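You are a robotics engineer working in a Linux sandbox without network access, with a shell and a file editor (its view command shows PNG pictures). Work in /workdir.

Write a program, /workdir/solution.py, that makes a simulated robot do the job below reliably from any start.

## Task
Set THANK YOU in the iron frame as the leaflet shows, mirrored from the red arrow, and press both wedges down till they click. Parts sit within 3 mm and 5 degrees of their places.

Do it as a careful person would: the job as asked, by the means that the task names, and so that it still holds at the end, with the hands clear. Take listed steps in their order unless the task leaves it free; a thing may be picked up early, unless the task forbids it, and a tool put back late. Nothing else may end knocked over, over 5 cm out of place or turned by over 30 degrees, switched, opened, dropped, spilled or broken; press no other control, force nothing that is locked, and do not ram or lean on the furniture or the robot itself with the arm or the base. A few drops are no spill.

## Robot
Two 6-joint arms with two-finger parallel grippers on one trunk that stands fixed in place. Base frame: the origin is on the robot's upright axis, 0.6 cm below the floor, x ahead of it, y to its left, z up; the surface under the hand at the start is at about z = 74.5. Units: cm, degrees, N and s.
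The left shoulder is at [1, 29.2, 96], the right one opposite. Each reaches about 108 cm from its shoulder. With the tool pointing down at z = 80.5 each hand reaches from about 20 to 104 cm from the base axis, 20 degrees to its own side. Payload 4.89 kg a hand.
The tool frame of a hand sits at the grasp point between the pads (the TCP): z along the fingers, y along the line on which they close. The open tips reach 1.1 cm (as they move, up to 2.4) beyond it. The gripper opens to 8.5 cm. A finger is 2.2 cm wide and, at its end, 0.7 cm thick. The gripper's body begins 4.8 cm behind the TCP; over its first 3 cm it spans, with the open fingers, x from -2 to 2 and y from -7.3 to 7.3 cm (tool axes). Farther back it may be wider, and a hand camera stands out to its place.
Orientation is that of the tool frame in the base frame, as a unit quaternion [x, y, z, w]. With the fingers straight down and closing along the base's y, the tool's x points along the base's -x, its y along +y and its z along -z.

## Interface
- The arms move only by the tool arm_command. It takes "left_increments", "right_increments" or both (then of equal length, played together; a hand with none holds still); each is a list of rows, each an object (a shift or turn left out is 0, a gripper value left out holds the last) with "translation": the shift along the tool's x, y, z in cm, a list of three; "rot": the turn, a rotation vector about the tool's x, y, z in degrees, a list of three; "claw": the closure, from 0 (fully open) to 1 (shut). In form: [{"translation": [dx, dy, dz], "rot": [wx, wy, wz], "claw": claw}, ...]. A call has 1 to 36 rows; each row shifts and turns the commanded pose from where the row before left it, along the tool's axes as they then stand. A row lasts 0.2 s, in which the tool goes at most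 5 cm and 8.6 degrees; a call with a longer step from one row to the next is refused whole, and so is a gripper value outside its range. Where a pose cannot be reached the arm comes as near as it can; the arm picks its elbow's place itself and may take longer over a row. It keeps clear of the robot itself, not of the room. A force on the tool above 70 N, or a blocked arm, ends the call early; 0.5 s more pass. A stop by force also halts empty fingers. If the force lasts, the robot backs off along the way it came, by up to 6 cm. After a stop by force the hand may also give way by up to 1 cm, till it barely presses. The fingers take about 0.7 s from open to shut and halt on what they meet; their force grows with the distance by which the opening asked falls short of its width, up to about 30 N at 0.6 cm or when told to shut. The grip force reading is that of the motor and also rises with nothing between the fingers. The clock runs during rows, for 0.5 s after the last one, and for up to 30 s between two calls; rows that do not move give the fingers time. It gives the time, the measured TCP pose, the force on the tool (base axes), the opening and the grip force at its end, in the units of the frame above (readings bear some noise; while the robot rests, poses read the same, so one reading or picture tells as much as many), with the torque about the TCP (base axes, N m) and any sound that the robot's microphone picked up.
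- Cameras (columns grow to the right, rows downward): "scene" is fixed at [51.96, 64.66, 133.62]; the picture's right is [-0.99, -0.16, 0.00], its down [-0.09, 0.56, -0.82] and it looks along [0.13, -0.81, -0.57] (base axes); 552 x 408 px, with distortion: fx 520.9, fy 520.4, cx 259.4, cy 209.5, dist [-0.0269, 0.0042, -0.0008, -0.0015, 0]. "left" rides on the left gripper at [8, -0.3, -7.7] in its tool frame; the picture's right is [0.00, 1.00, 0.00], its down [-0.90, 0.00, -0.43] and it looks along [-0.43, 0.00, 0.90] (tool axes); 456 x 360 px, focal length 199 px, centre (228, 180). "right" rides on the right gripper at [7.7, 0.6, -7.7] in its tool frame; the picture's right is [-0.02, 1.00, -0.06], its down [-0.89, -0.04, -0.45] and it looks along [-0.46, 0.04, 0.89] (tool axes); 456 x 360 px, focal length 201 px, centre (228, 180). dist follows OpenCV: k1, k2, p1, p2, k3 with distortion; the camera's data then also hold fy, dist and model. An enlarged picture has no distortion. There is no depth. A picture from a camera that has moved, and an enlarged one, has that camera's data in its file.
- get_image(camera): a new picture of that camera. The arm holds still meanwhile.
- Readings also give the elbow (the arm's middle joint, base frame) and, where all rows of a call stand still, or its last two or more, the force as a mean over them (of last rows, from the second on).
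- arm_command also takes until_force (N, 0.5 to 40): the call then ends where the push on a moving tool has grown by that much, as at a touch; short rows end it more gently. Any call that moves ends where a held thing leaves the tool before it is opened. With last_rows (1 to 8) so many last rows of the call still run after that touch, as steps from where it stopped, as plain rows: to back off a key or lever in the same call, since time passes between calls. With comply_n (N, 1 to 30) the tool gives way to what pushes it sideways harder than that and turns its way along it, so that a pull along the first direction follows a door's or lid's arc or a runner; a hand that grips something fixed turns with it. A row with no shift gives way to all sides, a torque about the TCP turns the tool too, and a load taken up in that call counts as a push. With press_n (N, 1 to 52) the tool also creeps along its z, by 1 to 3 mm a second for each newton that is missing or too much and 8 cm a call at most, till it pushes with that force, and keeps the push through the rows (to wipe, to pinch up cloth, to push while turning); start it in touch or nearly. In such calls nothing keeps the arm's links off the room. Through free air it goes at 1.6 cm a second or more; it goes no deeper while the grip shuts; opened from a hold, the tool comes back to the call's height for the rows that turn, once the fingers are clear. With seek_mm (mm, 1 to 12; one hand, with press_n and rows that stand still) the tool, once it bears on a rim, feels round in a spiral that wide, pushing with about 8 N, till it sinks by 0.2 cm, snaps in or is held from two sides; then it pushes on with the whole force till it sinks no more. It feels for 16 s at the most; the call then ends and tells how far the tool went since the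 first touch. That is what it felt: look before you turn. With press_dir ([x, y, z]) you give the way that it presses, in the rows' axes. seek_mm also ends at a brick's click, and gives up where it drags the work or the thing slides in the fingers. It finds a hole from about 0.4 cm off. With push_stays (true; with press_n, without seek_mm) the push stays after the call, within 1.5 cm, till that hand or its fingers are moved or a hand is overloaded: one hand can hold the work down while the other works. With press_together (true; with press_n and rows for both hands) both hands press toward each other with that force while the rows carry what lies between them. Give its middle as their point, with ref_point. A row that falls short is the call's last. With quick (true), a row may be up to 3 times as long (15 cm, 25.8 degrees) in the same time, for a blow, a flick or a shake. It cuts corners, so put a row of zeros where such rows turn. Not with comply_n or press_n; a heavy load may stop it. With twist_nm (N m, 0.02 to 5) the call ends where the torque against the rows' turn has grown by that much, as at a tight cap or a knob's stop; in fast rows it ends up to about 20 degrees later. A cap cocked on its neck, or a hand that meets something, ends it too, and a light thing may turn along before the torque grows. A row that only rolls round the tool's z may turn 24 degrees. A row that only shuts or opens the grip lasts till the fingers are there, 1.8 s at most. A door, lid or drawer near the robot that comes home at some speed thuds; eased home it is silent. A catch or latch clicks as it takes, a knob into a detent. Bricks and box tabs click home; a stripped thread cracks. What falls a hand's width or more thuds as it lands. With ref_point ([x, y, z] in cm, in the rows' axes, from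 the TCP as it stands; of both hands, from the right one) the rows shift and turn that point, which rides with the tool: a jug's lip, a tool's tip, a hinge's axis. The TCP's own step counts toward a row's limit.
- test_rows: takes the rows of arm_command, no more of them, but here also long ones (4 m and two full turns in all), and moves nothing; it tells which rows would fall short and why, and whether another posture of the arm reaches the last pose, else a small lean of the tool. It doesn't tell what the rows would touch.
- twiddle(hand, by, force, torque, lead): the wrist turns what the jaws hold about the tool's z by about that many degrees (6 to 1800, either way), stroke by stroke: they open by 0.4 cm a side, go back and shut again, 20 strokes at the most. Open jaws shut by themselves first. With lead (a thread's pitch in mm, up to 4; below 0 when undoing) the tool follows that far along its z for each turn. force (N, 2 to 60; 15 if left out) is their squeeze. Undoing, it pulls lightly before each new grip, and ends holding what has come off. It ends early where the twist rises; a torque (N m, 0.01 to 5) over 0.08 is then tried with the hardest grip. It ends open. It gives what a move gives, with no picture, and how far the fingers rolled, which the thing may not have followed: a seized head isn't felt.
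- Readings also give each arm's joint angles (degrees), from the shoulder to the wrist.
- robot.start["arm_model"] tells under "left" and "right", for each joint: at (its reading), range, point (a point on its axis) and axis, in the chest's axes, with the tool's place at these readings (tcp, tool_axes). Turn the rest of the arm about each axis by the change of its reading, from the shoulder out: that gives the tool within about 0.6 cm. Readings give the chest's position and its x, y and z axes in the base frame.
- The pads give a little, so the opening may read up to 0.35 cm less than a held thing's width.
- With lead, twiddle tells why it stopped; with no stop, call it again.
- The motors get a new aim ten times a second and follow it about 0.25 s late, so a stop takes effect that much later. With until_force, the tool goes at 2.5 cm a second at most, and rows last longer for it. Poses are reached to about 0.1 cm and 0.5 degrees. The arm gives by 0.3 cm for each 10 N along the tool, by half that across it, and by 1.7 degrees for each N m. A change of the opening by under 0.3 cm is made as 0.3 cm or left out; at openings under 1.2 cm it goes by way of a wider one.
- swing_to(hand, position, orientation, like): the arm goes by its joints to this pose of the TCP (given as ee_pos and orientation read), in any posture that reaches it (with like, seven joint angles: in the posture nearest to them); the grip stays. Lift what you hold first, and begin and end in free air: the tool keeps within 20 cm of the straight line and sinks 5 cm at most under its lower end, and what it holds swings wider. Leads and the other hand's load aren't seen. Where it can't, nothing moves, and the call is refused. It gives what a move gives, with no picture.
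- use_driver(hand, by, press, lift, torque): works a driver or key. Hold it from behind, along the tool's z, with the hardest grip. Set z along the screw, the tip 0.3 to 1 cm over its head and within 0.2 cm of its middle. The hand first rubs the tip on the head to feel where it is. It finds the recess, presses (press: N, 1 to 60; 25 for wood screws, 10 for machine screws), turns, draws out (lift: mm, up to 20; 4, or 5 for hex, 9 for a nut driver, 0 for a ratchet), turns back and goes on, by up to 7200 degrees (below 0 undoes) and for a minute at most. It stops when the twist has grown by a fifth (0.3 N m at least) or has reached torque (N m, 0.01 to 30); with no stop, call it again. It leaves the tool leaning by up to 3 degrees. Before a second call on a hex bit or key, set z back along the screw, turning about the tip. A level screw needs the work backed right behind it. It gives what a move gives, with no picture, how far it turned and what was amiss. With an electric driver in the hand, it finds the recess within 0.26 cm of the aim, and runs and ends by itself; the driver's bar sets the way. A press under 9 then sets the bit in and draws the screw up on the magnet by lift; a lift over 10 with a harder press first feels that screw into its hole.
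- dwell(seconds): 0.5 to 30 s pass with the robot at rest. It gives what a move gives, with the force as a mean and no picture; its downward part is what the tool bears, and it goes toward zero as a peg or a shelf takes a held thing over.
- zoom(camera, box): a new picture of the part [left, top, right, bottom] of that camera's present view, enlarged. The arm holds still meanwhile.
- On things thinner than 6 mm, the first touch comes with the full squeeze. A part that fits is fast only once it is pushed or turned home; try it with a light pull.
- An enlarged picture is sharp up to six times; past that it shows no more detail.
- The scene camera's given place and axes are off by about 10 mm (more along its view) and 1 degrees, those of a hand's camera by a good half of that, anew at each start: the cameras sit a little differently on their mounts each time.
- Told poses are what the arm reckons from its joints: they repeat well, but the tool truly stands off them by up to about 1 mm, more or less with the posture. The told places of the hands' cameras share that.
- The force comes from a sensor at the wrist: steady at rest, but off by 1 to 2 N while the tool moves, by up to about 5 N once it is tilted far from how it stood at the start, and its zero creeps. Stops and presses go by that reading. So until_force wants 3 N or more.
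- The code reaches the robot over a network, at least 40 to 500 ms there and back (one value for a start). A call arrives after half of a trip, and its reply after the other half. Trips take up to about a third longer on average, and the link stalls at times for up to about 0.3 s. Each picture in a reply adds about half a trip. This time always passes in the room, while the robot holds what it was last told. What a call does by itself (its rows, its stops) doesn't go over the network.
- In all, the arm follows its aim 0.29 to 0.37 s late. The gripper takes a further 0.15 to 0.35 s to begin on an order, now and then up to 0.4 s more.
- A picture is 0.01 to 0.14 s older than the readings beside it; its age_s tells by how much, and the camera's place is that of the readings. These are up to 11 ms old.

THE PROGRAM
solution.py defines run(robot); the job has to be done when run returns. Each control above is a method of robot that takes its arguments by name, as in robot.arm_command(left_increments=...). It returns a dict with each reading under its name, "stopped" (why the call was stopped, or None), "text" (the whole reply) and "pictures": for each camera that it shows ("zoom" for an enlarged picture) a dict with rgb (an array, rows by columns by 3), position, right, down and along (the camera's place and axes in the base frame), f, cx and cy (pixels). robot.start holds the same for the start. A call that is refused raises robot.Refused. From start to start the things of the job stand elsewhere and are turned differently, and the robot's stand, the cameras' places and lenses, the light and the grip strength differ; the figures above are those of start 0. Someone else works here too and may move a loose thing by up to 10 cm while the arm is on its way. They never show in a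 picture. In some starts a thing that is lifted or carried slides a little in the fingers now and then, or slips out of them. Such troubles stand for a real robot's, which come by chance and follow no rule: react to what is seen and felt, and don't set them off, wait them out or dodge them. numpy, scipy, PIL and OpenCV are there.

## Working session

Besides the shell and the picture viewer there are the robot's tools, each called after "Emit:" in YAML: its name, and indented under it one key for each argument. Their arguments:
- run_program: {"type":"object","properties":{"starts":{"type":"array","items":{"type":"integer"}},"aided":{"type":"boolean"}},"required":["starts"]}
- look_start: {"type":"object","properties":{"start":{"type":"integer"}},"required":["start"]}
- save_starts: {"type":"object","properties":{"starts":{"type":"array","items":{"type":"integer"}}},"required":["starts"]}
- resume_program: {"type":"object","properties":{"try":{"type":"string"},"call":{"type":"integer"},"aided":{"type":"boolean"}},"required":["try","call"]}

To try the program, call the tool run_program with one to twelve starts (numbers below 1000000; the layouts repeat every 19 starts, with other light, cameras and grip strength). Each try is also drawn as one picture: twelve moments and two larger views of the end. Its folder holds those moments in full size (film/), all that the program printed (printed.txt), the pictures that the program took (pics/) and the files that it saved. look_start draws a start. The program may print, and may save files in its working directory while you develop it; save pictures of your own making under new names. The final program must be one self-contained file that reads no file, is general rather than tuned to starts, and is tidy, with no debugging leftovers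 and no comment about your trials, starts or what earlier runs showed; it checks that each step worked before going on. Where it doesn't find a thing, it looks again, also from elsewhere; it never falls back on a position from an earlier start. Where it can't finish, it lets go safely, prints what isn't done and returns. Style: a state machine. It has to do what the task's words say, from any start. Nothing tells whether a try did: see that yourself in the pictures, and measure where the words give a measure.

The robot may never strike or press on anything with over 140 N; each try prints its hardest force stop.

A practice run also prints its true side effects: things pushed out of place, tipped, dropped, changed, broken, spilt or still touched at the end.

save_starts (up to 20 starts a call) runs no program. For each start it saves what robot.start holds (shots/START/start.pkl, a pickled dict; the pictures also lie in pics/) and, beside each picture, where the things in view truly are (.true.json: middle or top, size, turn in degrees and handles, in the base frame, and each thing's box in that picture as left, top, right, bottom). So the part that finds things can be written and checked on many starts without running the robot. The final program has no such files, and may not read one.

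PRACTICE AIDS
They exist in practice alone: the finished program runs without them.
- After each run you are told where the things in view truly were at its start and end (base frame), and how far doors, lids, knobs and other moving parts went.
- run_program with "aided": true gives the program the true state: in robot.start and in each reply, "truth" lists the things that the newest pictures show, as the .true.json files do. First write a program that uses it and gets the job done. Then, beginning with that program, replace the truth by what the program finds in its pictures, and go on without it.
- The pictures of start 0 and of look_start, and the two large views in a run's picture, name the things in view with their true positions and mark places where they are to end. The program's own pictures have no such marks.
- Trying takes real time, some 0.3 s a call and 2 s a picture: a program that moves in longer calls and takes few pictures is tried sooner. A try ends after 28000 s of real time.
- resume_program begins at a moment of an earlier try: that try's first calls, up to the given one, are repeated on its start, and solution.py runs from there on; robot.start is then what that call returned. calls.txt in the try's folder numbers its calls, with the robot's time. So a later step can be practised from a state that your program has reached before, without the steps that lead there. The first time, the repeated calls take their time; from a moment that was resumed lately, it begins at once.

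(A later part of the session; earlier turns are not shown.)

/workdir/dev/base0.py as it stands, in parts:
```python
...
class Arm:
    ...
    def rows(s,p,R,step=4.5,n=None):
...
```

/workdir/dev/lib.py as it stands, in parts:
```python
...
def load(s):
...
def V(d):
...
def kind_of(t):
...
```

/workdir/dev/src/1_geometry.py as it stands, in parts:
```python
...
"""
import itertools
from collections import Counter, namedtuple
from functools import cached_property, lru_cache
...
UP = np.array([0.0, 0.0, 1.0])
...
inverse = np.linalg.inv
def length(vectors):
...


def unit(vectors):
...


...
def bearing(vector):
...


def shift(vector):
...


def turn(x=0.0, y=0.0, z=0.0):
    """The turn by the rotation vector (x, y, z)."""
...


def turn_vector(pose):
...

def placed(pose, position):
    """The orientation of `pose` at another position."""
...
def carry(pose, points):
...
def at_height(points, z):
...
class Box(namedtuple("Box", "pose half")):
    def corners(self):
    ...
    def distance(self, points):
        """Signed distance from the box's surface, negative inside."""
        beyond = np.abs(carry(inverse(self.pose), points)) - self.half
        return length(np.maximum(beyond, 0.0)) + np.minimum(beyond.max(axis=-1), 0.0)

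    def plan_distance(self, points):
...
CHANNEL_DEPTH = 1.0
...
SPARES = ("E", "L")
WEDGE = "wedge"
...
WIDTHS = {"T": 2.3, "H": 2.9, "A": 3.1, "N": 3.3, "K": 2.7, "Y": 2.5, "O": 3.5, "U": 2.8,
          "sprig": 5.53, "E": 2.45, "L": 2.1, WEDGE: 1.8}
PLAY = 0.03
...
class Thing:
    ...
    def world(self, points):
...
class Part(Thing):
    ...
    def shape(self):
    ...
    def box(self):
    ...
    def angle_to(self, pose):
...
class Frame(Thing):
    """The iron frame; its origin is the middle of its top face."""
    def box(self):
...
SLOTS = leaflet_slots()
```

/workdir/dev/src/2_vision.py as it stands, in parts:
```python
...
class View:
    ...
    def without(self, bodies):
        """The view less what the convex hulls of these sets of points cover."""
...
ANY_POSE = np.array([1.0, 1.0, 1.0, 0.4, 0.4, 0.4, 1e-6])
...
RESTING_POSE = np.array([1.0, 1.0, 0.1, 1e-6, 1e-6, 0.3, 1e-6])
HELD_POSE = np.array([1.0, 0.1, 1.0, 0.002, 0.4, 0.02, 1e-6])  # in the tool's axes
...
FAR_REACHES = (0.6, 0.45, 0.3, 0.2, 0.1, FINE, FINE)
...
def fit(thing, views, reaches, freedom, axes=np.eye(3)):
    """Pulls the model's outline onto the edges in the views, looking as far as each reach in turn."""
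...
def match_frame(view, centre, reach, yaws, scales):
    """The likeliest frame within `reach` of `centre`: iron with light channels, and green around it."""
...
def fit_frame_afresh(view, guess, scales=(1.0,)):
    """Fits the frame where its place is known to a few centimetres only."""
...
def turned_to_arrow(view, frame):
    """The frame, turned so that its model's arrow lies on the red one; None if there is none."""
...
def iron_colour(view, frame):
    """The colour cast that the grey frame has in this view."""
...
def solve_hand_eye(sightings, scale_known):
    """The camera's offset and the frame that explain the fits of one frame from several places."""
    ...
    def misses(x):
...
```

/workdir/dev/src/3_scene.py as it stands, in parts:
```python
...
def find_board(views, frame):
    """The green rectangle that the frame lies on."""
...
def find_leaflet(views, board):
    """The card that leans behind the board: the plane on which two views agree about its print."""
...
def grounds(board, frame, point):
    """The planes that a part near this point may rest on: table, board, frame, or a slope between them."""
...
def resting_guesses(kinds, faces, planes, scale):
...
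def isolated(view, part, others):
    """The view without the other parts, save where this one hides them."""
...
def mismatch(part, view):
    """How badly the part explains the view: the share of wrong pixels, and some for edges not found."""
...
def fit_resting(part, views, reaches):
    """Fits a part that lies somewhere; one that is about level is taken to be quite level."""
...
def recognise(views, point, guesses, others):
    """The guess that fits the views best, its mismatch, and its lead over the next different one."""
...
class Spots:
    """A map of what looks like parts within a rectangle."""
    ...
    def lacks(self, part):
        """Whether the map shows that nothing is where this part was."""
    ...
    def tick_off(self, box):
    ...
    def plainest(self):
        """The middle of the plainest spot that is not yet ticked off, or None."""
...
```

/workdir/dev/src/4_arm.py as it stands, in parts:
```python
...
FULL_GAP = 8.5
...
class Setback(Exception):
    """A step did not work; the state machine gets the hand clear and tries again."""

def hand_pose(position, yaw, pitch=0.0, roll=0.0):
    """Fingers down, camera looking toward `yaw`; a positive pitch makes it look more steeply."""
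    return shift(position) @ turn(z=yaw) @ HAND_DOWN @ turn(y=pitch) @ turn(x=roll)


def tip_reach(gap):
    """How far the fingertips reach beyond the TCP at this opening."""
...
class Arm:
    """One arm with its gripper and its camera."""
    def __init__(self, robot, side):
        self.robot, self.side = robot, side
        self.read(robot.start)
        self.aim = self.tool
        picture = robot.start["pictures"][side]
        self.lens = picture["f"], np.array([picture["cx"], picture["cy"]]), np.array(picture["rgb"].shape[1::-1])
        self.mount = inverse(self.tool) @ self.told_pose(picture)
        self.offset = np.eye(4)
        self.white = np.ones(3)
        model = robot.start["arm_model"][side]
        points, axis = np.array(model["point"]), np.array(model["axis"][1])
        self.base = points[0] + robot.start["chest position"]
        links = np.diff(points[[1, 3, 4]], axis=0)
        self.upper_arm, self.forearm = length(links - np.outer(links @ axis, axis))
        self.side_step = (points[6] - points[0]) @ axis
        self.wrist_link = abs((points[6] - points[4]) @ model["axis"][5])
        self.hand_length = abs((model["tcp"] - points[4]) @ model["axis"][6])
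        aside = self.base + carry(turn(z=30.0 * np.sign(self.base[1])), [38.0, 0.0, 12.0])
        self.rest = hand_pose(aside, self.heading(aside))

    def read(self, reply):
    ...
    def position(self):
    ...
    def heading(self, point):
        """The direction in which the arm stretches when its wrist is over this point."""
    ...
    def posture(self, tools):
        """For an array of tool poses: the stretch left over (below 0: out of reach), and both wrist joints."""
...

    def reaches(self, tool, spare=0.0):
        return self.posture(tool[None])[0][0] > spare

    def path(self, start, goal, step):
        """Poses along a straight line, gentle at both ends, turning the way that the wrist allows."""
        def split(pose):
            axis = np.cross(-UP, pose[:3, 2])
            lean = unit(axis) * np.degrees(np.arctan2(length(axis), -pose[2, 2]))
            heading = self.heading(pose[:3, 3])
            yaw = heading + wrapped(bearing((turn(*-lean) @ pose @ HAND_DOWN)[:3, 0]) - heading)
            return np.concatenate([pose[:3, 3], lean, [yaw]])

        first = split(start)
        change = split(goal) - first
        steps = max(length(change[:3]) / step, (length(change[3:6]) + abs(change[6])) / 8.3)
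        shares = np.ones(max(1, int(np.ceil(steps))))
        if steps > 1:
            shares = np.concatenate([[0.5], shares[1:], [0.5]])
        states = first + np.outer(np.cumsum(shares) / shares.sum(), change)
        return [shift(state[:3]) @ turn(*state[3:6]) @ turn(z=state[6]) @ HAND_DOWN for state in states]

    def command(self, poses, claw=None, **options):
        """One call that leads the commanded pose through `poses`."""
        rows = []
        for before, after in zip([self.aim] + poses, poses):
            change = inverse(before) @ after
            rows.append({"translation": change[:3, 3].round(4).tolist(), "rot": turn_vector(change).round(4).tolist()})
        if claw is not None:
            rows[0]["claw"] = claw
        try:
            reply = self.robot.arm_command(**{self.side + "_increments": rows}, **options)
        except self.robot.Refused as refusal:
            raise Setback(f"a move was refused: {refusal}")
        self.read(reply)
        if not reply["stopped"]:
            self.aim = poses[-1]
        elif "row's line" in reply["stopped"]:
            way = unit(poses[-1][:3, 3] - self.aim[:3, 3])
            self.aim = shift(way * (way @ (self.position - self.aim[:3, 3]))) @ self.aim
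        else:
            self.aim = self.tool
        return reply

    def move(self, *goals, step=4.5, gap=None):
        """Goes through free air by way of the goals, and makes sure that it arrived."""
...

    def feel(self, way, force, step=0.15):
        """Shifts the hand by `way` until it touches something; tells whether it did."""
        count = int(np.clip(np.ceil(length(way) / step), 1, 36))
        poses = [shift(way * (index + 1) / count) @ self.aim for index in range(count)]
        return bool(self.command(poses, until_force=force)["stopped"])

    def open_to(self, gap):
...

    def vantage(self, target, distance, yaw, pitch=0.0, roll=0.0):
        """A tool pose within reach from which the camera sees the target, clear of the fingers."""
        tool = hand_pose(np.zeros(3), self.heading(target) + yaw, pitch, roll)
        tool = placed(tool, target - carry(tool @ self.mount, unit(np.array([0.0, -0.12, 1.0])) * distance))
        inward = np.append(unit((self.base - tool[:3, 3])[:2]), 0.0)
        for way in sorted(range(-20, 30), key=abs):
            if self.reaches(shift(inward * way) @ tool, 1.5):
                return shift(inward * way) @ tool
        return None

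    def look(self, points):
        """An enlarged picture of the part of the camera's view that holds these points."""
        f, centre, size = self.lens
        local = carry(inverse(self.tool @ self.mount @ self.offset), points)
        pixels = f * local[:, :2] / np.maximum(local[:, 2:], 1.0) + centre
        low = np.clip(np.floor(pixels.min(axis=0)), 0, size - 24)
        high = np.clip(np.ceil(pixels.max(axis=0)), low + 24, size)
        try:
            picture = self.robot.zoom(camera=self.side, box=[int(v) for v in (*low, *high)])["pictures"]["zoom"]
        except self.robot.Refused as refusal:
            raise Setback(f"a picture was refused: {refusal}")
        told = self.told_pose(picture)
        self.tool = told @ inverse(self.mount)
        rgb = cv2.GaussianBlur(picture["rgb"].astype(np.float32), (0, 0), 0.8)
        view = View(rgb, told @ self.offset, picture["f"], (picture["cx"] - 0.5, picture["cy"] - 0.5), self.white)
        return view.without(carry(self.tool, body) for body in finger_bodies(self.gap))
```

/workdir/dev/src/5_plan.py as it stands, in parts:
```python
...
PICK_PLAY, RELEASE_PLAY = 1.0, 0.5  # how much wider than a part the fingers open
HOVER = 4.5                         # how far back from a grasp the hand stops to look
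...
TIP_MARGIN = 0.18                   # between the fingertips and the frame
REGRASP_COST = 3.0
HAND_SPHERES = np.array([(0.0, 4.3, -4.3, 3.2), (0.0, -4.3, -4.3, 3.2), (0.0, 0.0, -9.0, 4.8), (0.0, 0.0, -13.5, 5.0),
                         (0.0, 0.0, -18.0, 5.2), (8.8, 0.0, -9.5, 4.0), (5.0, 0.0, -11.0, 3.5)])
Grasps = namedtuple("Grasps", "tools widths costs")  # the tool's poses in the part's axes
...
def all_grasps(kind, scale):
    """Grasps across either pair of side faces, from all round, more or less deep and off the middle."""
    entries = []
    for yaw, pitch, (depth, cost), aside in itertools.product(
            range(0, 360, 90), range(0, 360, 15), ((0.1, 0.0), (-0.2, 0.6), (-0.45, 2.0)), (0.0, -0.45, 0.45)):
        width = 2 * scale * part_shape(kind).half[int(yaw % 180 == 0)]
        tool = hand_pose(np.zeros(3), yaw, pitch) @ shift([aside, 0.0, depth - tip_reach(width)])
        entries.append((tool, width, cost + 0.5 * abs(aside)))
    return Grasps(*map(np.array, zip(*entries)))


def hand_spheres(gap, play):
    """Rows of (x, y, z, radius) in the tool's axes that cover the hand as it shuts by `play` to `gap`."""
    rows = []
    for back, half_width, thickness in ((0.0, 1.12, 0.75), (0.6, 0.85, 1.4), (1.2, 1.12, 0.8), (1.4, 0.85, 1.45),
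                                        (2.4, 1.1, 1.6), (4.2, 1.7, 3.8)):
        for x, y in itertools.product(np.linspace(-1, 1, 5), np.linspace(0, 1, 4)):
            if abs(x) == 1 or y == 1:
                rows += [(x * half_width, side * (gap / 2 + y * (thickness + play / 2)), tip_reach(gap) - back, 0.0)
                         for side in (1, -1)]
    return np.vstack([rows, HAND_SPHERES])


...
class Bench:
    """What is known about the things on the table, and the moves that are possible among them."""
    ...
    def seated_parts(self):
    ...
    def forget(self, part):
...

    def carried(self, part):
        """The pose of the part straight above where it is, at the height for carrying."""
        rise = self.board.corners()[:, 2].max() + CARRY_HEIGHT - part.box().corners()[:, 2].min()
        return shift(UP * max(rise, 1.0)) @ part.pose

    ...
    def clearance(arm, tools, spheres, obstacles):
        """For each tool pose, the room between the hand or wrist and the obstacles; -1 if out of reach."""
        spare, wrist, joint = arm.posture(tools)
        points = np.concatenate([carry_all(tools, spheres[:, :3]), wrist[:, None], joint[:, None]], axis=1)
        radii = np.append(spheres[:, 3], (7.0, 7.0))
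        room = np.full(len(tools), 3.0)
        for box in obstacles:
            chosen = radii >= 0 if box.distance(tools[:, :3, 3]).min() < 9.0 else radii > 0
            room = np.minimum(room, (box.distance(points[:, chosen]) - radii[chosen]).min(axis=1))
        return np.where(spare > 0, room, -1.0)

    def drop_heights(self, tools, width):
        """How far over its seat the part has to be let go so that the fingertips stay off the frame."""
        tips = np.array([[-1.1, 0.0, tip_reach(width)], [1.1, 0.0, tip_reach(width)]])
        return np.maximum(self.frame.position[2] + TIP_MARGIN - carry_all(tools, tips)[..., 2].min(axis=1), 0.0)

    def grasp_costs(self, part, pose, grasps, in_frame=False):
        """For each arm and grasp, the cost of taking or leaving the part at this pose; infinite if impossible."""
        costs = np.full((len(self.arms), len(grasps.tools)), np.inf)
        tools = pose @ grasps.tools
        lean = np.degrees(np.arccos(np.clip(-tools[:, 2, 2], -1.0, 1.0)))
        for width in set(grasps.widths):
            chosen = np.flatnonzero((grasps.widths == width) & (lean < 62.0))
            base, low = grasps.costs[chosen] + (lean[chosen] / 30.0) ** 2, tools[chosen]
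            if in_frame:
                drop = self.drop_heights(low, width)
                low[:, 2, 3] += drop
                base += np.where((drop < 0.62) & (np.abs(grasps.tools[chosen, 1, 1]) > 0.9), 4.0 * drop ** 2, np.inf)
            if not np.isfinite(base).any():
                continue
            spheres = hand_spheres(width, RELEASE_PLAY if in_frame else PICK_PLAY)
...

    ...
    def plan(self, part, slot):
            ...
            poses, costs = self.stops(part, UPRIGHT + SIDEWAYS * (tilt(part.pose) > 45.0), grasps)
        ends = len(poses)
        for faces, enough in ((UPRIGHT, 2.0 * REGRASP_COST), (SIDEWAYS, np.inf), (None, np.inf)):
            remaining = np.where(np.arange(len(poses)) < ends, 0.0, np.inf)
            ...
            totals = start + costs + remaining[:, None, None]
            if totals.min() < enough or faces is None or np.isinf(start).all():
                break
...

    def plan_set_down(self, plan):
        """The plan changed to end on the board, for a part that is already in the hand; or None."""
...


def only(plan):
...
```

```bash
cd /workdir && python3 - <<'EOF'
p='/workdir/dev/src/4_arm.py'; s=open(p).read()
a=s.index("    def vantage("); b=s.index("    def look(")
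s=s[:a]+'''    def within_reach(self, tool):
        """The pose, shifted toward or away from the shoulder as far as the arm needs."""
        inward = np.append(unit((self.base - tool[:3, 3])[:2]), 0.0)
        tools = np.array([shift(inward * way) @ tool for way in sorted(range(-25, 40), key=abs)])
        return tools[np.argmax(self.posture(tools)[0] > 1.0)]

    def vantage(self, target, distance, yaw, pitch):
        """A tool pose from which the camera sees the target, clear of the fingers."""
        tool = hand_pose(np.zeros(3), yaw, pitch)
        return self.within_reach(placed(tool, target - carry(tool @ self.mount, unit(np.array([0, -0.12, 1])) * distance)))

'''+s[b:]
a=s.index("    def reaches("); b=s.index("    def path(")
s=s[:a]+s[b:]
s=s.replace('''    def look(self, points):
        """An enlarged picture of the part of the camera's view that holds these points."""''','''    def look(self, box):
        """An enlarged picture of the part of the camera's view that holds the box."""''')
s=s.replace("local = carry(inverse(self.tool @ self.mount @ self.offset), points)","local = carry(inverse(self.tool @ self.mount @ self.offset), box.corners())")
s=s.replace('''    def feel(self''','''    def settle(self, goal):
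        """Trims the commanded pose until the measured one is at the goal, above all across the pads."""
        for _ in range(5):
            miss, error = goal[:3, 3] - self.position, goal @ inverse(self.tool)
            if abs(miss @ goal[:3, 1]) < 0.015 and length(miss) < 0.1 and length(turn_vector(error)) < 0.25:
                return
            self.command([placed(error @ self.aim, self.aim[:3, 3] + miss)] * 2)

    def feel(self''')
s=s.replace("def hand_pose(position, yaw, pitch=0.0, roll=0.0):","def hand_pose(position, yaw, pitch=0.0):").replace(" @ turn(y=pitch) @ turn(x=roll)"," @ turn(y=pitch)")
open(p,'w').write(s)
p='/workdir/dev/src/5_plan.py'; s=open(p).read()
s=s.replace('''    def drop_heights(''','''    def route(self, arm, goal, load=None):
        """Poses that lead the hand, with the part `load` in it, to the goal through free air; or None."""
        if self.leaflet is None:
            return [goal]
        spheres = hand_spheres(arm.gap, 0.0)
        if load:
            spheres = np.vstack([spheres, at_height(carry(inverse(arm.tool), load.box().corners()), 0.0)])
        obstacles = self.obstacles(arm)
        ends = self.clearance(arm, np.array([arm.aim, goal]), spheres, obstacles)
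        for rise in (0.0, 5.0, 12.0, 24.0):
            detour = shift(rise * (UP - 0.4 * self.board.pose[:3, 1]))
            stations = [arm.within_reach(detour @ end) for end in (arm.aim, goal) if rise] + [goal]
            poses = [pose for leg in zip([arm.aim] + stations, stations) for pose in arm.path(*leg, 2.0)]
            if self.clearance(arm, np.array(poses), spheres, obstacles).min() > np.clip(ends.min() - 0.2, 0.0, 1.3):
                return stations
        return None

    def drop_heights(''')
s=s.replace('''    def carried(self''','''    def is_seated(self, part, slot, proud=0.0):
        """Whether the part sits in the slot, or stands in it at most `proud` too high."""
        seat = self.frame.seat(slot)
        x, y, z = carry(inverse(seat.pose), part.position)
        return (part.kind == slot.kind and abs(x) < 0.25 and abs(y) < 0.2 and -0.25 < z < 0.2 + proud
                and part.angle_to(seat.pose) < 4.0 + 8.0 * proud)

    def carried(self''')
open(p,'w').write(s)
EOF
cat > dev/src/6_job.py <<'EOF'


# ------------------------------------------------------------------------------------------------
# The job

TOUCH = 4.0                       # force that counts as a touch
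PRESS_FORCES = (25.0, 40.0, 52.0)
WEDGE_PROUD = 0.8                 # how high a wedge may stand before it is pressed
MOST_TRIES, MOST_SETBACKS = 12, 30
SIDES_TO_LOOK_FROM = ((-45, -15), (45, -15), (0, 5), (-120, -20), (120, -20), (0, -35), (160, -25), (-85, 0), (85, 0))


def patch(pose, half_x, half_y):
    return Box(pose, np.array([half_x, half_y, 0.0]))


class Job:
    """The state machine. Each state is a method that returns the next one, or None at the end."""

    def __init__(self, robot):
        self.arms = [Arm(robot, "right"), Arm(robot, "left")]
        self.arm = self.arms[0]
        self.bench = Bench(self.arms)
        self.plan = None
        self.holding = False
        self.doubt = None       # a place where things are not as they were thought to be
        self.proofread = False  # whether the frame was inspected since its last change
        self.clicked = set()
        self.tries = Counter()

    def run(self):
        state = self.find_frame
        while state:
            try:
                state = state()
            except Setback as setback:
                print(f"Setback in {state.__name__}: {setback}")
                if state == self.give_up:
                    return
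                state = self.give_up if self.exhausted("setbacks", MOST_SETBACKS) else self.recover

    def exhausted(self, what, most):
        self.tries[what] += 1
        return self.tries[what] > most

    # -- Moving and looking

    def held(self):
        return self.plan.part.moved(self.arm.tool @ inverse(self.plan.grasp)) if self.holding else None

    def travel(self, goal, gap=None):
        route = self.bench.route(self.arm, goal, self.held())
        if route is None:
            raise Setback(f"the {self.arm.side} hand has no clear way")
        self.arm.move(*route, gap=gap)

    def use(self, arm):
        """Makes this arm the working one (None: neither), and rests the other."""
        for other in sorted(self.arms, key=lambda other: other is not self.arm):
            if other is not arm and length(other.position - other.rest[:3, 3]) > 1.0:
                self.arm = other
                self.travel(other.rest)
        self.arm = arm or self.arm

    def arm_for(self, point):
        if self.holding:
            return self.arm
        return min(self.arms, key=lambda arm: length(point - arm.base) - 10.0 * (arm is self.arm))

    def look_from(self, area, distance, yaw, pitch, aside=0.0):
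        """A view of the area, or None if the hand cannot get there; `yaw` counts from the frame's y axis."""
        frame = self.bench.frame
        target = area.pose[:3, 3] + aside * frame.pose[:3, 0]
        tool = self.arm.vantage(target, distance, bearing(frame.pose[:3, 1]) + yaw, pitch)
        route = self.bench.route(self.arm, tool, self.held())
        if route is None:
            return None
        self.arm.move(*route, gap=None if self.holding else FULL_GAP)
        return self.arm.look(area).without([self.held().box().corners()] if self.holding else [])

    def views_of(self, area, distance, pitch, spread=35.0):
        self.use(self.arm_for(area.pose[:3, 3]))
        views = (self.look_from(area, distance, yaw, pitch) for yaw in (-spread, spread, 0.0))
        views = list(itertools.islice(filter(None, views), 2))
        if len(views) < 2:
            raise Setback("there is no place to look from")
        return views

    def track_frame(self, views):
        """Measures where the frame is now, also if it was moved."""
        bench, last = self.bench, self.bench.frame
        for moved in (False, True):
            if moved:
                yaws = bearing(last.pose[:3, 0]) + np.arange(-60.0, 61.0, 4.0)
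                bench.frame = match_frame(views[0], last.position, 13.0, yaws, [last.scale])
            covers = [part.box().corners() for part in bench.others() + [self.held()] if part]
            bench.frame = fit(bench.frame, [view.without(covers) for view in views], FAR_REACHES, RESTING_POSE)
            if bench.frame.quality > 0.6:
                return
        bench.frame = last
        raise Setback("the frame is not where it was")

    def measure_grasp(self, view):
        """Measures how the part sits between the fingers now."""
        tool, part = self.arm.tool, self.held()
        if abs(self.arm.gap - self.plan.width) > 0.4:
            raise Setback(f"the {part.kind} has slipped")
        rated = {}
        for x, z, pitch in itertools.product((0.0, -0.6, 0.6), (0.0, 0.6), (0.0, -20.0, 20.0)):
            guess = placed(turn(*tool[:3, 1] * pitch) @ part.pose, part.position + tool[:3, :3] @ (x, 0.0, z))
            found = fit(part.moved(guess), [view], FAR_REACHES, HELD_POSE, tool[:3, :3])
            rated[found] = mismatch(found, isolated(view, found, self.bench.others()))
            if rated[found] < GOOD_MATCH:
                break
        found = min(rated, key=rated.get)
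        if rated[found] > FAIR_MATCH:
            raise Setback(f"the part in the hand does not look like the {part.kind}")
        self.plan = self.plan._replace(grasp=inverse(found.pose) @ tool)

    def identify(self, point):
        """Looks at a spot from more and more sides, until it is clear which part lies there, and how."""
        bench, scale = self.bench, self.bench.frame.scale
        planes = grounds(bench.board, bench.frame, point)
        missing = set(WIDTHS) - {WEDGE} - {part.kind for part in bench.others()}
        guesses = [*resting_guesses(WIDTHS, UPRIGHT, planes, scale),
                   *resting_guesses([WEDGE], SIDEWAYS + UPSIDE_DOWN, planes, scale)]
        toppled = list(resting_guesses(sorted(missing), SIDEWAYS + UPSIDE_DOWN, planes, scale))
        self.use(self.arm_for(point))
        views, part, wrong = [], None, 1.0
        for view in filter(None, (self.look_from(patch(shift(point), 4.5, 4.5), 26.0, *side) for side in SIDES_TO_LOOK_FROM)):
            views.append(view)
            if len(views) < 2:
                continue
            part, wrong, lead = recognise(views, point, guesses, bench.others())
            if wrong > GOOD_MATCH and toppled:
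                guesses, toppled = guesses + toppled, []
                part, wrong, lead = recognise(views, point, guesses, bench.others())
            if (wrong < GOOD_MATCH and lead > CLEAR_LEAD) or wrong > 2 * FAIR_MATCH or len(views) == 5:
                break
        return part if wrong < FAIR_MATCH else None

    def take_stock(self, views, area):
        """Brings the list of loose parts up to date within the area."""
        bench = self.bench
        spots = Spots([view.without([bench.leaflet.corners()[1::2]]) for view in views], area, bench.board, bench.frame)
        bench.loose = [part for part in bench.loose if not spots.lacks(part)]
        for part in bench.others():
            spots.tick_off(part.box())
        while (point := spots.plainest()) is not None:
            part = self.identify(point)
            if part and all(length(part.position - other.position) > 1.2 for other in bench.others()):
                bench.loose.append(part)
                spots.tick_off(part.box())
            else:
                spots.tick_off(patch(shift(point), 2.0, 2.0))

    def over_board(self, point):
        """The board's axes at the height of the parts' middles, over this point."""
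        board = self.bench.board
        return placed(board.pose, np.append(point[:2], board.pose[2, 3] + 1.6))

    def let_go(self, play):
        """Opens the fingers a little and draws the hand back."""
        self.arm.open_to(self.arm.gap + play)
        self.holding = False
        self.arm.move(self.arm.aim @ shift(-UP * HOVER), step=1.5)

    # -- States

    def find_frame(self):
        for arm, x, y in ((self.arms[0], 48, -12), (self.arms[1], 48, 12), (self.arms[0], 40, -40), (self.arms[1], 40, 40)):
            self.use(arm)
            arm.move(hand_pose([x, y, 113.0], 0.0, 5.0), gap=FULL_GAP)
            ahead = np.array([x + 17.0, y, TABLE_Z + 2.0])
            guess = match_frame(arm.look(patch(shift(ahead), 30.0, 55.0)), ahead, (25.0, 42.0), range(0, 180, 6), [1.0])
            if guess.quality < 0.3:
                continue
            arm.move(arm.vantage(guess.position, 40.0, arm.heading(guess.position), 5.0))
            view = arm.look(patch(guess.pose, 14.0, 10.5))
            frame = fit_frame_afresh(view, guess, (0.9, 0.95, 1.0, 1.05, 1.1))
            self.bench.frame = turned_to_arrow(view, frame) if frame.quality > 0.5 else None
            if self.bench.frame:
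                return self.calibrate
        raise Setback("the frame with its red arrow is not to be seen")

    def calibrate(self):
        """Views of the frame from several places tell its size and how each camera sits on its hand."""
        bench = self.bench
        for index, arm in enumerate(sorted(self.arms, key=lambda arm: length(arm.base - bench.frame.position))):
            self.use(arm)
            arm.offset, sightings = np.eye(4), []
            for station in ((42, 0, -10), (24, 0, -15, 11), (24, 0, -15, -11), (30, -85, 0), (22, 0, 20), (22, 85, 0)):
                view = self.look_from(patch(bench.frame.pose, 12.5, 8.5), *station)
                frame = fit_frame_afresh(view, bench.frame)
                if frame.quality > 0.6:
                    sightings.append((view, frame))
            if len(sightings) < 5:
                raise Setback("the frame is not where it was")
            arm.offset, bench.frame, misses = solve_hand_eye(sightings, scale_known=index > 0)
            if misses.max() > 0.4:
                raise Setback("the views of the frame disagree")
            arm.white = np.median([iron_colour(*sighting) for sighting in sightings], axis=0)
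        return self.survey

    def survey(self):
        bench = self.bench
        areas = [patch(bench.frame.pose @ shift([x, 0.0, 0.0]), 19.0, 22.0) for x in (-27.0, 0.0, 27.0)]
        near, middle, far = areas[::-1 if self.arm.side == "right" else 1]
        views = self.views_of(near, 40.0, -8.0) + self.views_of(middle, 40.0, -8.0)
        behind = patch(bench.frame.pose @ shift([0.0, 24.0, 9.0]) @ turn(x=90.0 - LEAFLET_LEAN), 34.0, 18.0)
        leaflet_views = self.views_of(behind, 42.0, -30.0, spread=20.0)
        views += self.views_of(far, 40.0, -8.0)
        self.track_frame(self.views_of(patch(bench.frame.pose, 22.0, 18.0), 36.0, -8.0))
        bench.board = find_board(views, bench.frame)
        bench.leaflet = bench.board and find_leaflet(leaflet_views, bench.board)
        if bench.leaflet is None:
            raise Setback("the board or the leaflet is not to be seen")
        self.take_stock(views, patch(self.over_board(bench.board.pose[:3, 3]), *bench.board.half[:2] + 4.0))
        return self.choose

    def choose(self):
        """Decides on the next step, in the leaflet's order."""
        bench = self.bench
        if any(slot.kind == WEDGE and slot not in self.clicked for slot in bench.seated):
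            return self.press
        slot = next((slot for slot in SLOTS if slot not in bench.seated), None)
        if not self.proofread and (slot is None or (slot.kind == WEDGE and not self.clicked)):
            return self.inspect
        if slot is None:
            return self.finish
        for part in bench.loose:
            if bench.is_seated(part, slot, WEDGE_PROUD * (slot.kind == WEDGE)):
                bench.forget(part)
                bench.seated[slot] = inverse(bench.frame.pose) @ part.pose
                return self.choose
        if self.exhausted(slot, MOST_TRIES):
            return self.give_up
        parts = [part for part in bench.loose if part.kind == slot.kind]
        if not parts:
            return self.search
        self.plan = bench.next_move(parts, slot)
        if self.plan is None:
            self.doubt = parts[0].position
            raise Setback(f"there is no way to take the {slot.kind}")
        return self.pick

    def search(self):
        """Looks over the board and its surroundings until the next part turns up."""
        bench = self.bench
        kind = next(slot.kind for slot in SLOTS if slot not in bench.seated)
        if self.exhausted(("search", kind), 3):
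            return self.give_up
        if self.tries["search", kind] > 1:
            bench.loose = []
        for x, y in itertools.product((-1.0, 0.0, 1.0), (-0.9, 0.9)):
            middle = self.over_board(carry(bench.board.pose, bench.board.half * (x, y, 0.0)))
            self.take_stock(self.views_of(patch(middle, 23.0, 21.0), 42.0, -12.0), patch(middle, 19.0, 16.0))
            if self.tries["search", kind] == 1 and any(part.kind == kind for part in bench.loose):
                break
        return self.choose

    def pick(self):
        bench, (_, arm, known, grasp, width, _, _) = self.bench, self.plan
        self.use(arm)
        self.doubt = known.position
        self.travel(known.pose @ grasp @ shift(-UP * HOVER), gap=width + PICK_PLAY)
        view = arm.look(patch(shift(known.position), 4.0, 4.0))
        part = fit_resting(known, [isolated(view, known, bench.others(known))], FAR_REACHES)
        if (mismatch(part, isolated(view, part, bench.others(known))) > FAIR_MATCH
                or length(part.position - known.position) > 0.6 or part.angle_to(known.pose) > 6.0):
            raise Setback(f"the {known.kind} does not lie as it did")
        tool = part.pose @ grasp
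        arm.move(tool @ shift(-UP * 2.6), step=1.5)
        if arm.feel(tool[:3, 3] - arm.position, TOUCH + 1.0, step=0.25) and length(tool[:3, 3] - arm.position) > 0.3:
            raise Setback(f"the fingers met something beside the {part.kind}")
        arm.open_to(0.0)
        if abs(arm.gap - width) > 0.35:
            raise Setback(f"the fingers did not close on the {part.kind} as expected")
        bench.forget(known)
        self.plan, self.holding = self.plan._replace(part=part, grasp=inverse(part.pose) @ arm.tool), True
        arm.move(bench.carried(part) @ grasp, step=1.5)
        return self.bring if self.plan.slot else self.set_down

    def set_down(self):
        """Puts the part on the board, from where it can be taken in a better way or by the other hand."""
        bench, (_, arm, part, grasp, _, goal, _) = self.bench, self.plan
        self.doubt = goal[:3, 3]
        self.travel(bench.carried(part.moved(goal)) @ grasp)
        with contextlib.suppress(Setback):
            self.measure_grasp(arm.look(Box(self.held().pose, part.box().half + 0.7)))
        if abs(arm.gap - self.plan.width) > 0.4:
            raise Setback(f"the {part.kind} has slipped")
        arm.move(shift(UP * 3.0) @ goal @ self.plan.grasp, step=1.5)
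        if arm.feel(-UP * 2.2, TOUCH + 1.0, step=0.3):
            raise Setback(f"the {part.kind} met something over the board")
        arm.feel(-UP * 1.1, TOUCH, step=0.1)
        bench.loose.append(part.moved(goal))
        self.let_go(PICK_PLAY)
        return self.choose

    def seat(self):
        """The pose that the held part is to have in the frame."""
        twins = self.bench.frame.seat(self.plan.slot).twins()
        return max(twins, key=lambda twin: twin[:3, 0] @ self.plan.goal[:3, 0])

    def bring(self):
        """Carries the part over its row, and sees there how the frame lies and how the part is held."""
        bench, arm = self.bench, self.arm
        above = shift(-5.0 * bench.frame.pose[:3, 0]) @ bench.carried(self.plan.part.moved(self.seat()))
        self.travel(arm.within_reach(above @ self.plan.grasp))
        self.doubt = self.seat()[:3, 3]
        self.measure_grasp(arm.look(Box(self.held().pose, self.held().box().half + 0.7)))
        self.track_frame([arm.look(patch(bench.frame.pose, 13.0, 9.0))])
        if np.isinf(bench.grasp_costs(self.plan.part, self.seat(), only(self.plan), in_frame=True)[self.arms.index(arm), 0]):
            raise Setback(f"the {self.plan.part.kind} cannot be put in as it is held")
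        return self.insert

    def insert(self):
        """Lowers the part into its channel, short of its neighbour, and slides it up to that."""
        bench, arm, slot = self.bench, self.arm, self.plan.slot
        depth = CHANNEL_DEPTH * bench.frame.scale
        short, clear = (0.0, 0.9) if slot.kind == WEDGE else (0.55, 0.35)

        def entry():
            return shift(UP * (depth + clear) - short * bench.frame.pose[:3, 0]) @ self.seat() @ self.plan.grasp

        def height():
            return self.held().position[2] - bench.frame.position[2]

        self.proofread = False
        arm.move(shift(UP * 1.6) @ entry())
        for _ in range(4):
            if arm.feel(entry()[:3, 3] - arm.aim[:3, 3], 2 * TOUCH, step=0.4) and height() > depth + clear + 0.2:
                raise Setback("something is in the way over the frame")
            view = arm.look(Box(self.held().pose, np.array([5.0, 5.0, 1.3])))
            self.measure_grasp(view)
            self.track_frame([view])
            if length(entry()[:3, 3] - arm.position) > 1.0:
                raise Setback("the frame or the part in the hand has shifted")
            arm.settle(entry())
            drop = bench.drop_heights((self.seat() @ self.plan.grasp)[None], self.plan.width)[0]
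            if not arm.feel(-UP * (height() - drop), TOUCH, step=0.1) or height() < depth - 0.3:
                break
        else:
            raise Setback(f"the {slot.kind} does not enter its channel")
        if short:
            along = bench.frame.pose[:3, 0]
            arm.feel(along * (along @ (self.seat()[:3, 3] - self.held().position) + PLAY), TOUCH + 1.0, step=0.1)
        self.let_go(RELEASE_PLAY)
        return self.check_seat

    def check_seat(self):
        bench, slot = self.bench, self.plan.slot
        seat = bench.frame.seat(slot)
        view = isolated(self.arm.look(patch(seat.pose, 4.5, 4.0)), seat, bench.others())
        part = fit(seat, [view], FAR_REACHES, ANY_POSE)
        if mismatch(part, view) > FAIR_MATCH or not bench.is_seated(part, slot, WEDGE_PROUD * (slot.kind == WEDGE)):
            raise Setback(f"the {slot.kind} does not seem to sit in its place")
        bench.seated[slot] = inverse(bench.frame.pose) @ part.pose
        self.doubt = None
        return self.choose

    def press(self):
        """Presses a wedge home with the shut fingers, harder and harder until it clicks."""
        bench = self.bench
        slot = next(slot for slot in bench.seated if slot.kind == WEDGE and slot not in self.clicked)
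        if self.exhausted(("press", slot), 3):
            return self.give_up
        self.use(self.arm_for(bench.frame.seat(slot).position))
        arm, self.doubt, self.proofread = self.arm, bench.frame.seat(slot).position, False

        def over_wedge(rise):
            point = bench.frame.seat(slot).world([-0.45, 0.0, 1.1]) + UP * (tip_reach(0.0) + rise)
            tools = [hand_pose(point, bearing(bench.frame.pose[:3, 0]) + yaw) for yaw in (0, 180)]
            return max(tools, key=lambda tool: tool[:3, 0] @ arm.tool[:3, 0])

        self.travel(over_wedge(4.0), gap=0.0)
        self.track_frame([arm.look(patch(bench.frame.pose, 13.0, 9.0))])
        arm.move(over_wedge(4.0), over_wedge(WEDGE_PROUD + 0.6), step=2.0)
        if not arm.feel(-UP * (WEDGE_PROUD + 1.1), TOUCH):
            raise Setback("the fingers find no wedge to press")
        for force in PRESS_FORCES:
            if "click" in arm.command([arm.aim] * 8, press_n=force)["text"]:
                self.clicked.add(slot)
                break
        arm.move(over_wedge(5.0), step=1.5)
        if slot not in self.clicked:
            raise Setback("the wedge did not click")
        return self.choose

    def inspect(self):
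        """Checks all that is in the frame; what is amiss, and all after it in its row, counts as loose again."""
        bench = self.bench
        self.track_frame(views := self.views_of(patch(bench.frame.pose, 11.5, 8.0), 30.0, -8.0))
        parts, self.proofread = bench.seated_parts(), True
        for slot, known in zip(list(bench.seated), parts):
            others = [other for other in parts if other is not known]
            alone = [isolated(view, known, others) for view in views]
            part = fit(bench.frame.seat(slot), alone, FAR_REACHES[1:], ANY_POSE)
            if np.mean([mismatch(part, view) for view in alone]) > FAIR_MATCH or not bench.is_seated(part, slot):
                bench.seated = {other: pose for other, pose in bench.seated.items() if other.y != slot.y or other.x > slot.x}
                self.doubt, self.proofread = known.position, False
                raise Setback(f"the {slot.kind} does not seem to sit in its place")
        return self.choose

    def recover(self):
        """Gets the hand clear, looks again where something went wrong, and frees the hand."""
        bench, arm = self.bench, self.arm
        arm.aim = arm.tool
        if bench.leaflet is None:
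            return self.give_up if self.exhausted("starts", 3) else self.find_frame
        places = [] if self.doubt is None else [self.doubt]
        if self.holding:
            arm.command([arm.aim] * 4)
            if arm.gap < 1.0:
                places.append(self.held().position)
                self.holding = False
        self.get_clear()
        self.track_frame(self.views_of(patch(bench.frame.pose, 22.0, 18.0), 36.0, -8.0))
        for place in places:
            bench.loose = [part for part in bench.loose if length((part.position - place)[:2]) > 5.0]
            middle = self.over_board(place)
            self.take_stock(self.views_of(patch(middle, 18.0, 18.0), 38.0, -12.0), patch(middle, 13.0, 13.0))
        self.doubt = None
        if not self.holding:
            return self.choose
        self.plan = self.plan._replace(width=arm.gap)
        plan = bench.plan_set_down(self.plan)
        if plan is None:
            return self.give_up
        self.plan = plan
        return self.set_down

    def get_clear(self):
        """Lifts the hand out from among the parts, letting go of whatever it was not meant to hold."""
        arm = self.arm
        rise = self.bench.frame.position[2] + 7.0 - arm.position[2]
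        if rise > 2.0 and not self.holding:
            arm.open_to(arm.gap + RELEASE_PLAY * (arm.claw == 1.0))
            arm.move(arm.aim @ shift(-UP * 2.0), step=1.0)
        if rise > 0.0:
            arm.move(arm.within_reach(shift(UP * rise) @ arm.aim), step=1.5)

    def finish(self):
        self.use(None)
        print("THANK YOU is set, and both wedges have clicked.")

    def give_up(self):
        undone = [slot.kind for slot in SLOTS if slot not in self.bench.seated]
        print(f"Not done. Not in the frame: {', '.join(undone) or 'nothing'}; wedges that clicked: {len(self.clicked)} of 2.")
        if self.holding:
            self.arm.feel(-UP * (self.held().position[2] - self.bench.board.pose[2, 3]), TOUCH, step=0.3)
            self.let_go(PICK_PLAY)
        if self.bench.leaflet is not None:
            self.get_clear()
        self.use(None)


def run(robot):
    Job(robot).run()
EOF
python3 - <<'EOF'
p='/workdir/dev/src/1_geometry.py'; s=open(p).read()
s=s.replace("import itertools\n","import contextlib\nimport itertools\n")
open(p,'w').write(s)
p='/workdir/dev/src/6_job.py'; s=open(p).read()
s=s.replace("TOUCH = 4.0  ","TABLE_Z = 74.5                    # roughly; only the first search for the frame goes by it\nTOUCH = 4.0  ")
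open(p,'w').write(s)
p='/workdir/dev/src/4_arm.py'; s=open(p).read()
s=s.replace("        self.aim = self.tool\n        picture","        self.aim, self.claw = self.tool, 0.0\n        picture")
s=s.replace('''            rows[0]["claw"] = claw''','''            rows[0]["claw"] = self.claw = claw''')
open(p,'w').write(s)
p='/workdir/dev/src/5_plan.py'; s=open(p).read()
s=s.replace('''    def plan_set_down(''','''    def next_move(self, parts, slot):
        """A move that clears the slot, brings one of the parts nearer to it, or makes room to take one; or None."""
        def nearness(other, thing):
            return thing.box().distance(other.world(other.shape.edges.points)).min()

        seat = self.frame.seat(slot)
        in_the_way = [other for other in self.loose if other not in parts and nearness(other, seat) < 0.8]
        neighbours = [other for other in self.loose if other not in parts and other.kind not in SPARES
                      and nearness(other, parts[0]) < 3.0]
        for movers, goal in ((in_the_way, None), (parts, slot), (neighbours, None)):
            plans = [plan for plan in (self.plan(part, goal) for part in movers) if plan]
            if plans:
                return min(plans, key=lambda plan: plan.cost - 10.0 * (nearness(plan.part, seat) < 0.8))
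        return None

    def plan_set_down(''')
open(p,'w').write(s)
EOF
cat > tmp/a.py <<'EOF'
exec(open('/workdir/dev/lib.py').read())
out={}
for s in map(int,sys.argv[2:]):
    D=load(s); fr=Frame('frame',*D['frame'])
    allv=[V(x['over']) for c,T,st in D['scan'] for x in st]
    b=find_board(allv,fr); L=find_leaflet([V(d) for d in D['leaf'][2:]],b)
    found=[]
    for t,views in [(t,[V(x['parts'][i]) for x in st]) for c,T,st in D['scan'] for i,t in T.items() if kind_of(t)]:
        p=np.array([*t['centre'][:2],b.pose[2,3]+1.6]); pl=grounds(b,fr,p); k=kind_of(t)
        found.append(recognise(views,p,list(resting_guesses([k],UPRIGHT+SIDEWAYS*(t['tilt']>50),pl,fr.scale)),[])[0])
    out[s]=(fr,b,L,found)
pickle.dump(out,open(sys.argv[1],'wb'))
EOF
python3 tmp/a.py tmp/w1.pkl 1 3 4 5 7 & python3 tmp/a.py tmp/w2.pkl 9 12 16 21 24; wait
cat > tmp/plan.py <<'EOF'
exec(open('/workdir/dev/lib.py').read())
W=pickle.load(open(sys.argv[1],'rb'))
for s,(fr,b,L,found) in W.items():
    class R: start=pickle.load(open(f'/workdir/shots/{s}/start.pkl','rb'))
    arms=[Arm(R,k) for k in('right','left')]; B=Bench(arms); B.frame,B.board,B.leaflet,B.loose=fr,b,L,list(found)
    t0=time.time(); o=[]
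    for slot in SLOTS:
        for n in range(5):
            p=B.next_move([q for q in B.loose if q.kind==slot.kind],slot)
            if p is None: o.append(slot.kind+':NONE'); break
            T=p.part.pose@p.grasp; lean=np.degrees(np.arccos(min(1,-T[2,2])))
            p.arm.tool=p.arm.aim=B.carried(p.part)@p.grasp; p.arm.gap=p.width; B.forget(p.part)
            r=B.route(p.arm,B.carried(p.part.moved(p.goal))@p.grasp,p.part.moved(B.carried(p.part)))
            o.append(f"{p.part.kind[:2]}{'' if p.slot else '*'}:{p.arm.side[0]}{p.cost:.1f}"+(f"/{lean:.0f}" if lean>3 else '')+('' if r and len(r)==1 else f' R{r and len(r)}'))
            if p.slot: B.seated[slot]=inverse(fr.pose)@p.goal; break
            B.loose.append(p.part.moved(p.goal))
    print(s,' '.join(o),round(time.time()-t0))
EOF
python3 tmp/plan.py tmp/w1.pkl & python3 tmp/plan.py tmp/w2.pkl; wait
```

```text
9 T:r2.1 H:r2.5 A:l2.3 N:l2.4/17 K:l2.7 Y:l3.1/26 O:r3.1 U:l3.7 sp:l2.8/12 we:l4.1 we:r4.3 10
12 T:r2.2 H:r3.1 A:r3.4 N:r2.2 K:r2.6 Y:r2.5 O:r5.1 U:r4.5/12 sp:r2.8/15 we:r4.2 we*:r18.7 we:r13.0/60 R3 96
16 T*:r10.0/25 T:l2.5 H:l3.0 A:l3.1/20 N:l2.2/15 K*:r8.2/8 K:l2.9 Y:l2.6/17 O:l2.9 U:l3.4/18 sp:l2.4 we:l4.1 we:l5.8/15 29
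21 T:r2.1 H:l3.1/16 A:l2.7 N:r2.2 K:l2.5 Y:r2.2 O:r3.4/18 U:l3.3/19 sp:l2.4 we:l3.7 we*:r9.3/10 we:l3.7 37
24 T:r1.3 H:r1.8 A:r2.1 N:r1.7 K:r2.4 Y:r1.8 O:r2.1 U:r2.7 sp:r2.5 we:r3.0 we:l13.6/30 29
1 T:r2.5 H:l2.8 A:r5.3/15 N:l3.8/7 K:l2.9 Y:r3.1 O:l2.3 U:r3.1 sp:l2.1 we:l8.5/30 we:r4.3 38
3 T:l4.9/15 H:l3.6/22 A:r3.7/13 N*:l7.0 N:l2.3 K:r3.4/16 Y:l2.7 O:r3.1 U:l3.8/15 sp:l2.6 we:r4.1 we*:l8.7/9 we:l3.6 49
4 T:r2.1 H:l2.8 A:r2.9 N:l2.4 K:r5.1/10 Y*:l8.6 Y:l2.9 O:r2.9 U:l4.6 sp:l2.7 we:l3.9 we*:r18.2 we:l12.9/30 117
5 T:r1.3 H:r1.8 A:r2.1 N:r1.7 K:r2.4 Y:r1.7 O:r2.1 U:r2.7 sp:r2.5 we:r3.0 we:l11.4/45 26
7 T:r2.4 H:l3.0 A:l2.5 N:l2.2/14 K:r4.1/6 Y:l2.3 O:r2.1 U:l3.0/14 sp:l2.1 we:r3.9 we:l3.9 7
```

```bash
cd /workdir && python3 - <<'EOF'
p='/workdir/dev/src/5_plan.py'; s=open(p).read()
a=s.index("        room = np.full(len(tools), 3.0)"); b=s.index("        return np.where(spare > 0, room, -1.0)")
s=s[:a]+'''        middles = points.mean(axis=0)
        spreads, lows = length(points - middles).max(axis=0) + radii, points[..., 2].min(axis=0) - radii
        room = np.full(len(tools), AMPLE_ROOM)
        for box in obstacles:
            near = (box.distance(middles) < spreads + AMPLE_ROOM) & (lows < box.corners()[:, 2].max() + AMPLE_ROOM)
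            if near.any():
                room = np.minimum(room, (box.distance(points[:, near]) - radii[near]).min(axis=1))
'''+s[b:]
s=s.replace("REGRASP_COST = 3.0\n","AMPLE_ROOM = 1.4                    # round the hand\nREGRASP_COST = 3.0\n")
s=s.replace("np.clip(ends.min() - 0.2, 0.0, 1.3)","max(ends.min() - 0.2, 0.0)")
s=s.replace("def hand_spheres(gap, play):","@lru_cache(maxsize=64)\ndef hand_spheres(gap, play):")
s=s.replace("""                base += np.where((drop < 0.62) & (np.abs(grasps.tools[chosen, 1, 1]) > 0.9), 4.0 * drop ** 2, np.inf)
""","""                fits = (drop < 0.62) & (lean[chosen] < 35.0) & (np.abs(grasps.tools[chosen, 1, 1]) > 0.9)
                base += np.where(fits, 4.0 * drop ** 2 + (lean[chosen] / 20.0) ** 4, np.inf)
""")
s=s.replace("""        ends = len(poses)
""","""        useful = grasps.costs == MIDDLE_DEPTH[1]
        for row in (*start, *costs.min(axis=0, initial=np.inf), *(start + costs).min(axis=0, initial=np.inf)):
            useful[np.argsort(row)[:12]] = True
        grasps, start, costs = Grasps(*(field[useful] for field in grasps)), start[:, useful], costs[..., useful]
        ends = len(poses)
""")
s=s.replace("((0.1, 0.0), (-0.2, 0.6), (-0.45, 2.0)), (0.0, -0.45, 0.45)):","(FULL_DEPTH, MIDDLE_DEPTH, LEAST_DEPTH), (0.0, -0.45, 0.45)):")
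s=s.replace("REGRASP_COST = 3.0\n","FULL_DEPTH, MIDDLE_DEPTH, LEAST_DEPTH = (0.1, 0.0), (-0.2, 0.6), (-0.45, 2.0)  # tips past a part's middle, cost\nREGRASP_COST = 3.0\n")
s=s.replace("if totals.min() < enough","if totals.min(initial=np.inf) < enough")
open(p,'w').write(s)
p='/workdir/dev/src/1_geometry.py'; s=open(p).read()
s=s.replace('''        beyond = np.abs(carry(inverse(self.pose), points)) - self.half
        return length(np.maximum(beyond, 0.0)) + np.minimum(beyond.max(axis=-1), 0.0)
''','''        beyond = np.moveaxis(np.abs((points - self.pose[:3, 3]) @ self.pose[:3, :3]) - self.half, -1, 0).copy()
        return np.sqrt((np.maximum(beyond, 0.0) ** 2).sum(axis=0)) + np.minimum(beyond.max(axis=0), 0.0)
''')
open(p,'w').write(s)
EOF
python3 tmp/plan.py tmp/w1.pkl & python3 tmp/plan.py tmp/w2.pkl; wait
```

```text
9 T:r2.1 H:r2.5 A:l2.3 N:l2.4/17 K:l2.7 Y:l3.1/26 O:r3.1 U:l3.7 sp:l2.8/12 we:l4.1 we:r4.3 3
12 T:r2.2 H:r3.1 A:r3.4 N:r2.2 K:r2.6 Y:r2.5 O:r5.1 U:r4.8/12 sp:r2.8/15 we:r4.2 we*:r22.2 we*:r16.2/30 we:r3.8 9
16 T*:r10.0/25 T:l2.5 H:l3.0 A:l3.1/20 N:l2.2/15 K*:r8.2/8 K:l2.9 Y:l2.6/17 O:l2.9 U:l3.4/18 sp:l2.4 we:l4.1 we:l6.1/15 7
21 T:r2.1 H:l3.1/16 A:l2.7 N:r2.2 K:l2.5 Y:r2.2 O:r3.4/18 U:l3.3/19 sp:l2.4 we:l3.7 we*:r9.3/10 we:l3.7 5
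24 T:r1.3 H:r1.8 A:r2.1 N:r1.7 K:r2.4 Y:r1.8 O:r2.1 U:r2.7 sp:r2.5 we:r3.0 we*:l16.5/30 we:r2.9 4
1 T:r2.5 H:l2.8 A:r5.6/15 N:l4.1/12 K:l2.9 Y:r3.1 O:l2.3 U:r3.1 sp:l2.1 we*:r9.2 we:l4.1 we:r4.3 6
3 T:l5.2/15 H:l3.6/22 A:r3.7/13 N*:l7.0 N:l2.3 K:r3.4/16 Y:l2.7 O:r3.1 U:l3.8/15 sp:l2.6 we:r4.1 we*:l8.7/9 we:l3.6 6
4 T:r2.1 H:l2.8 A:r2.9 N:l2.4 K:r5.5/10 Y*:l8.6 Y:l2.9 O:r2.9 U:l4.6 sp:l2.7 we:l3.9 we*:r22.2 we*:r16.7/30 we:l3.8 11
5 T:r1.3 H:r1.8 A:r2.1 N:r1.7 K:r2.4 Y:r1.7 O:r2.1 U:r2.7 sp:r2.5 we:r3.0 we*:l16.2/30 we:r3.0 5
7 T:r2.4 H:l3.0 A:l2.5 N:l2.2/14 K:r4.4/6 Y:l2.3 O:r2.1 U:l3.0/14 sp:l2.1 we:r3.9 we:l3.9 2
```

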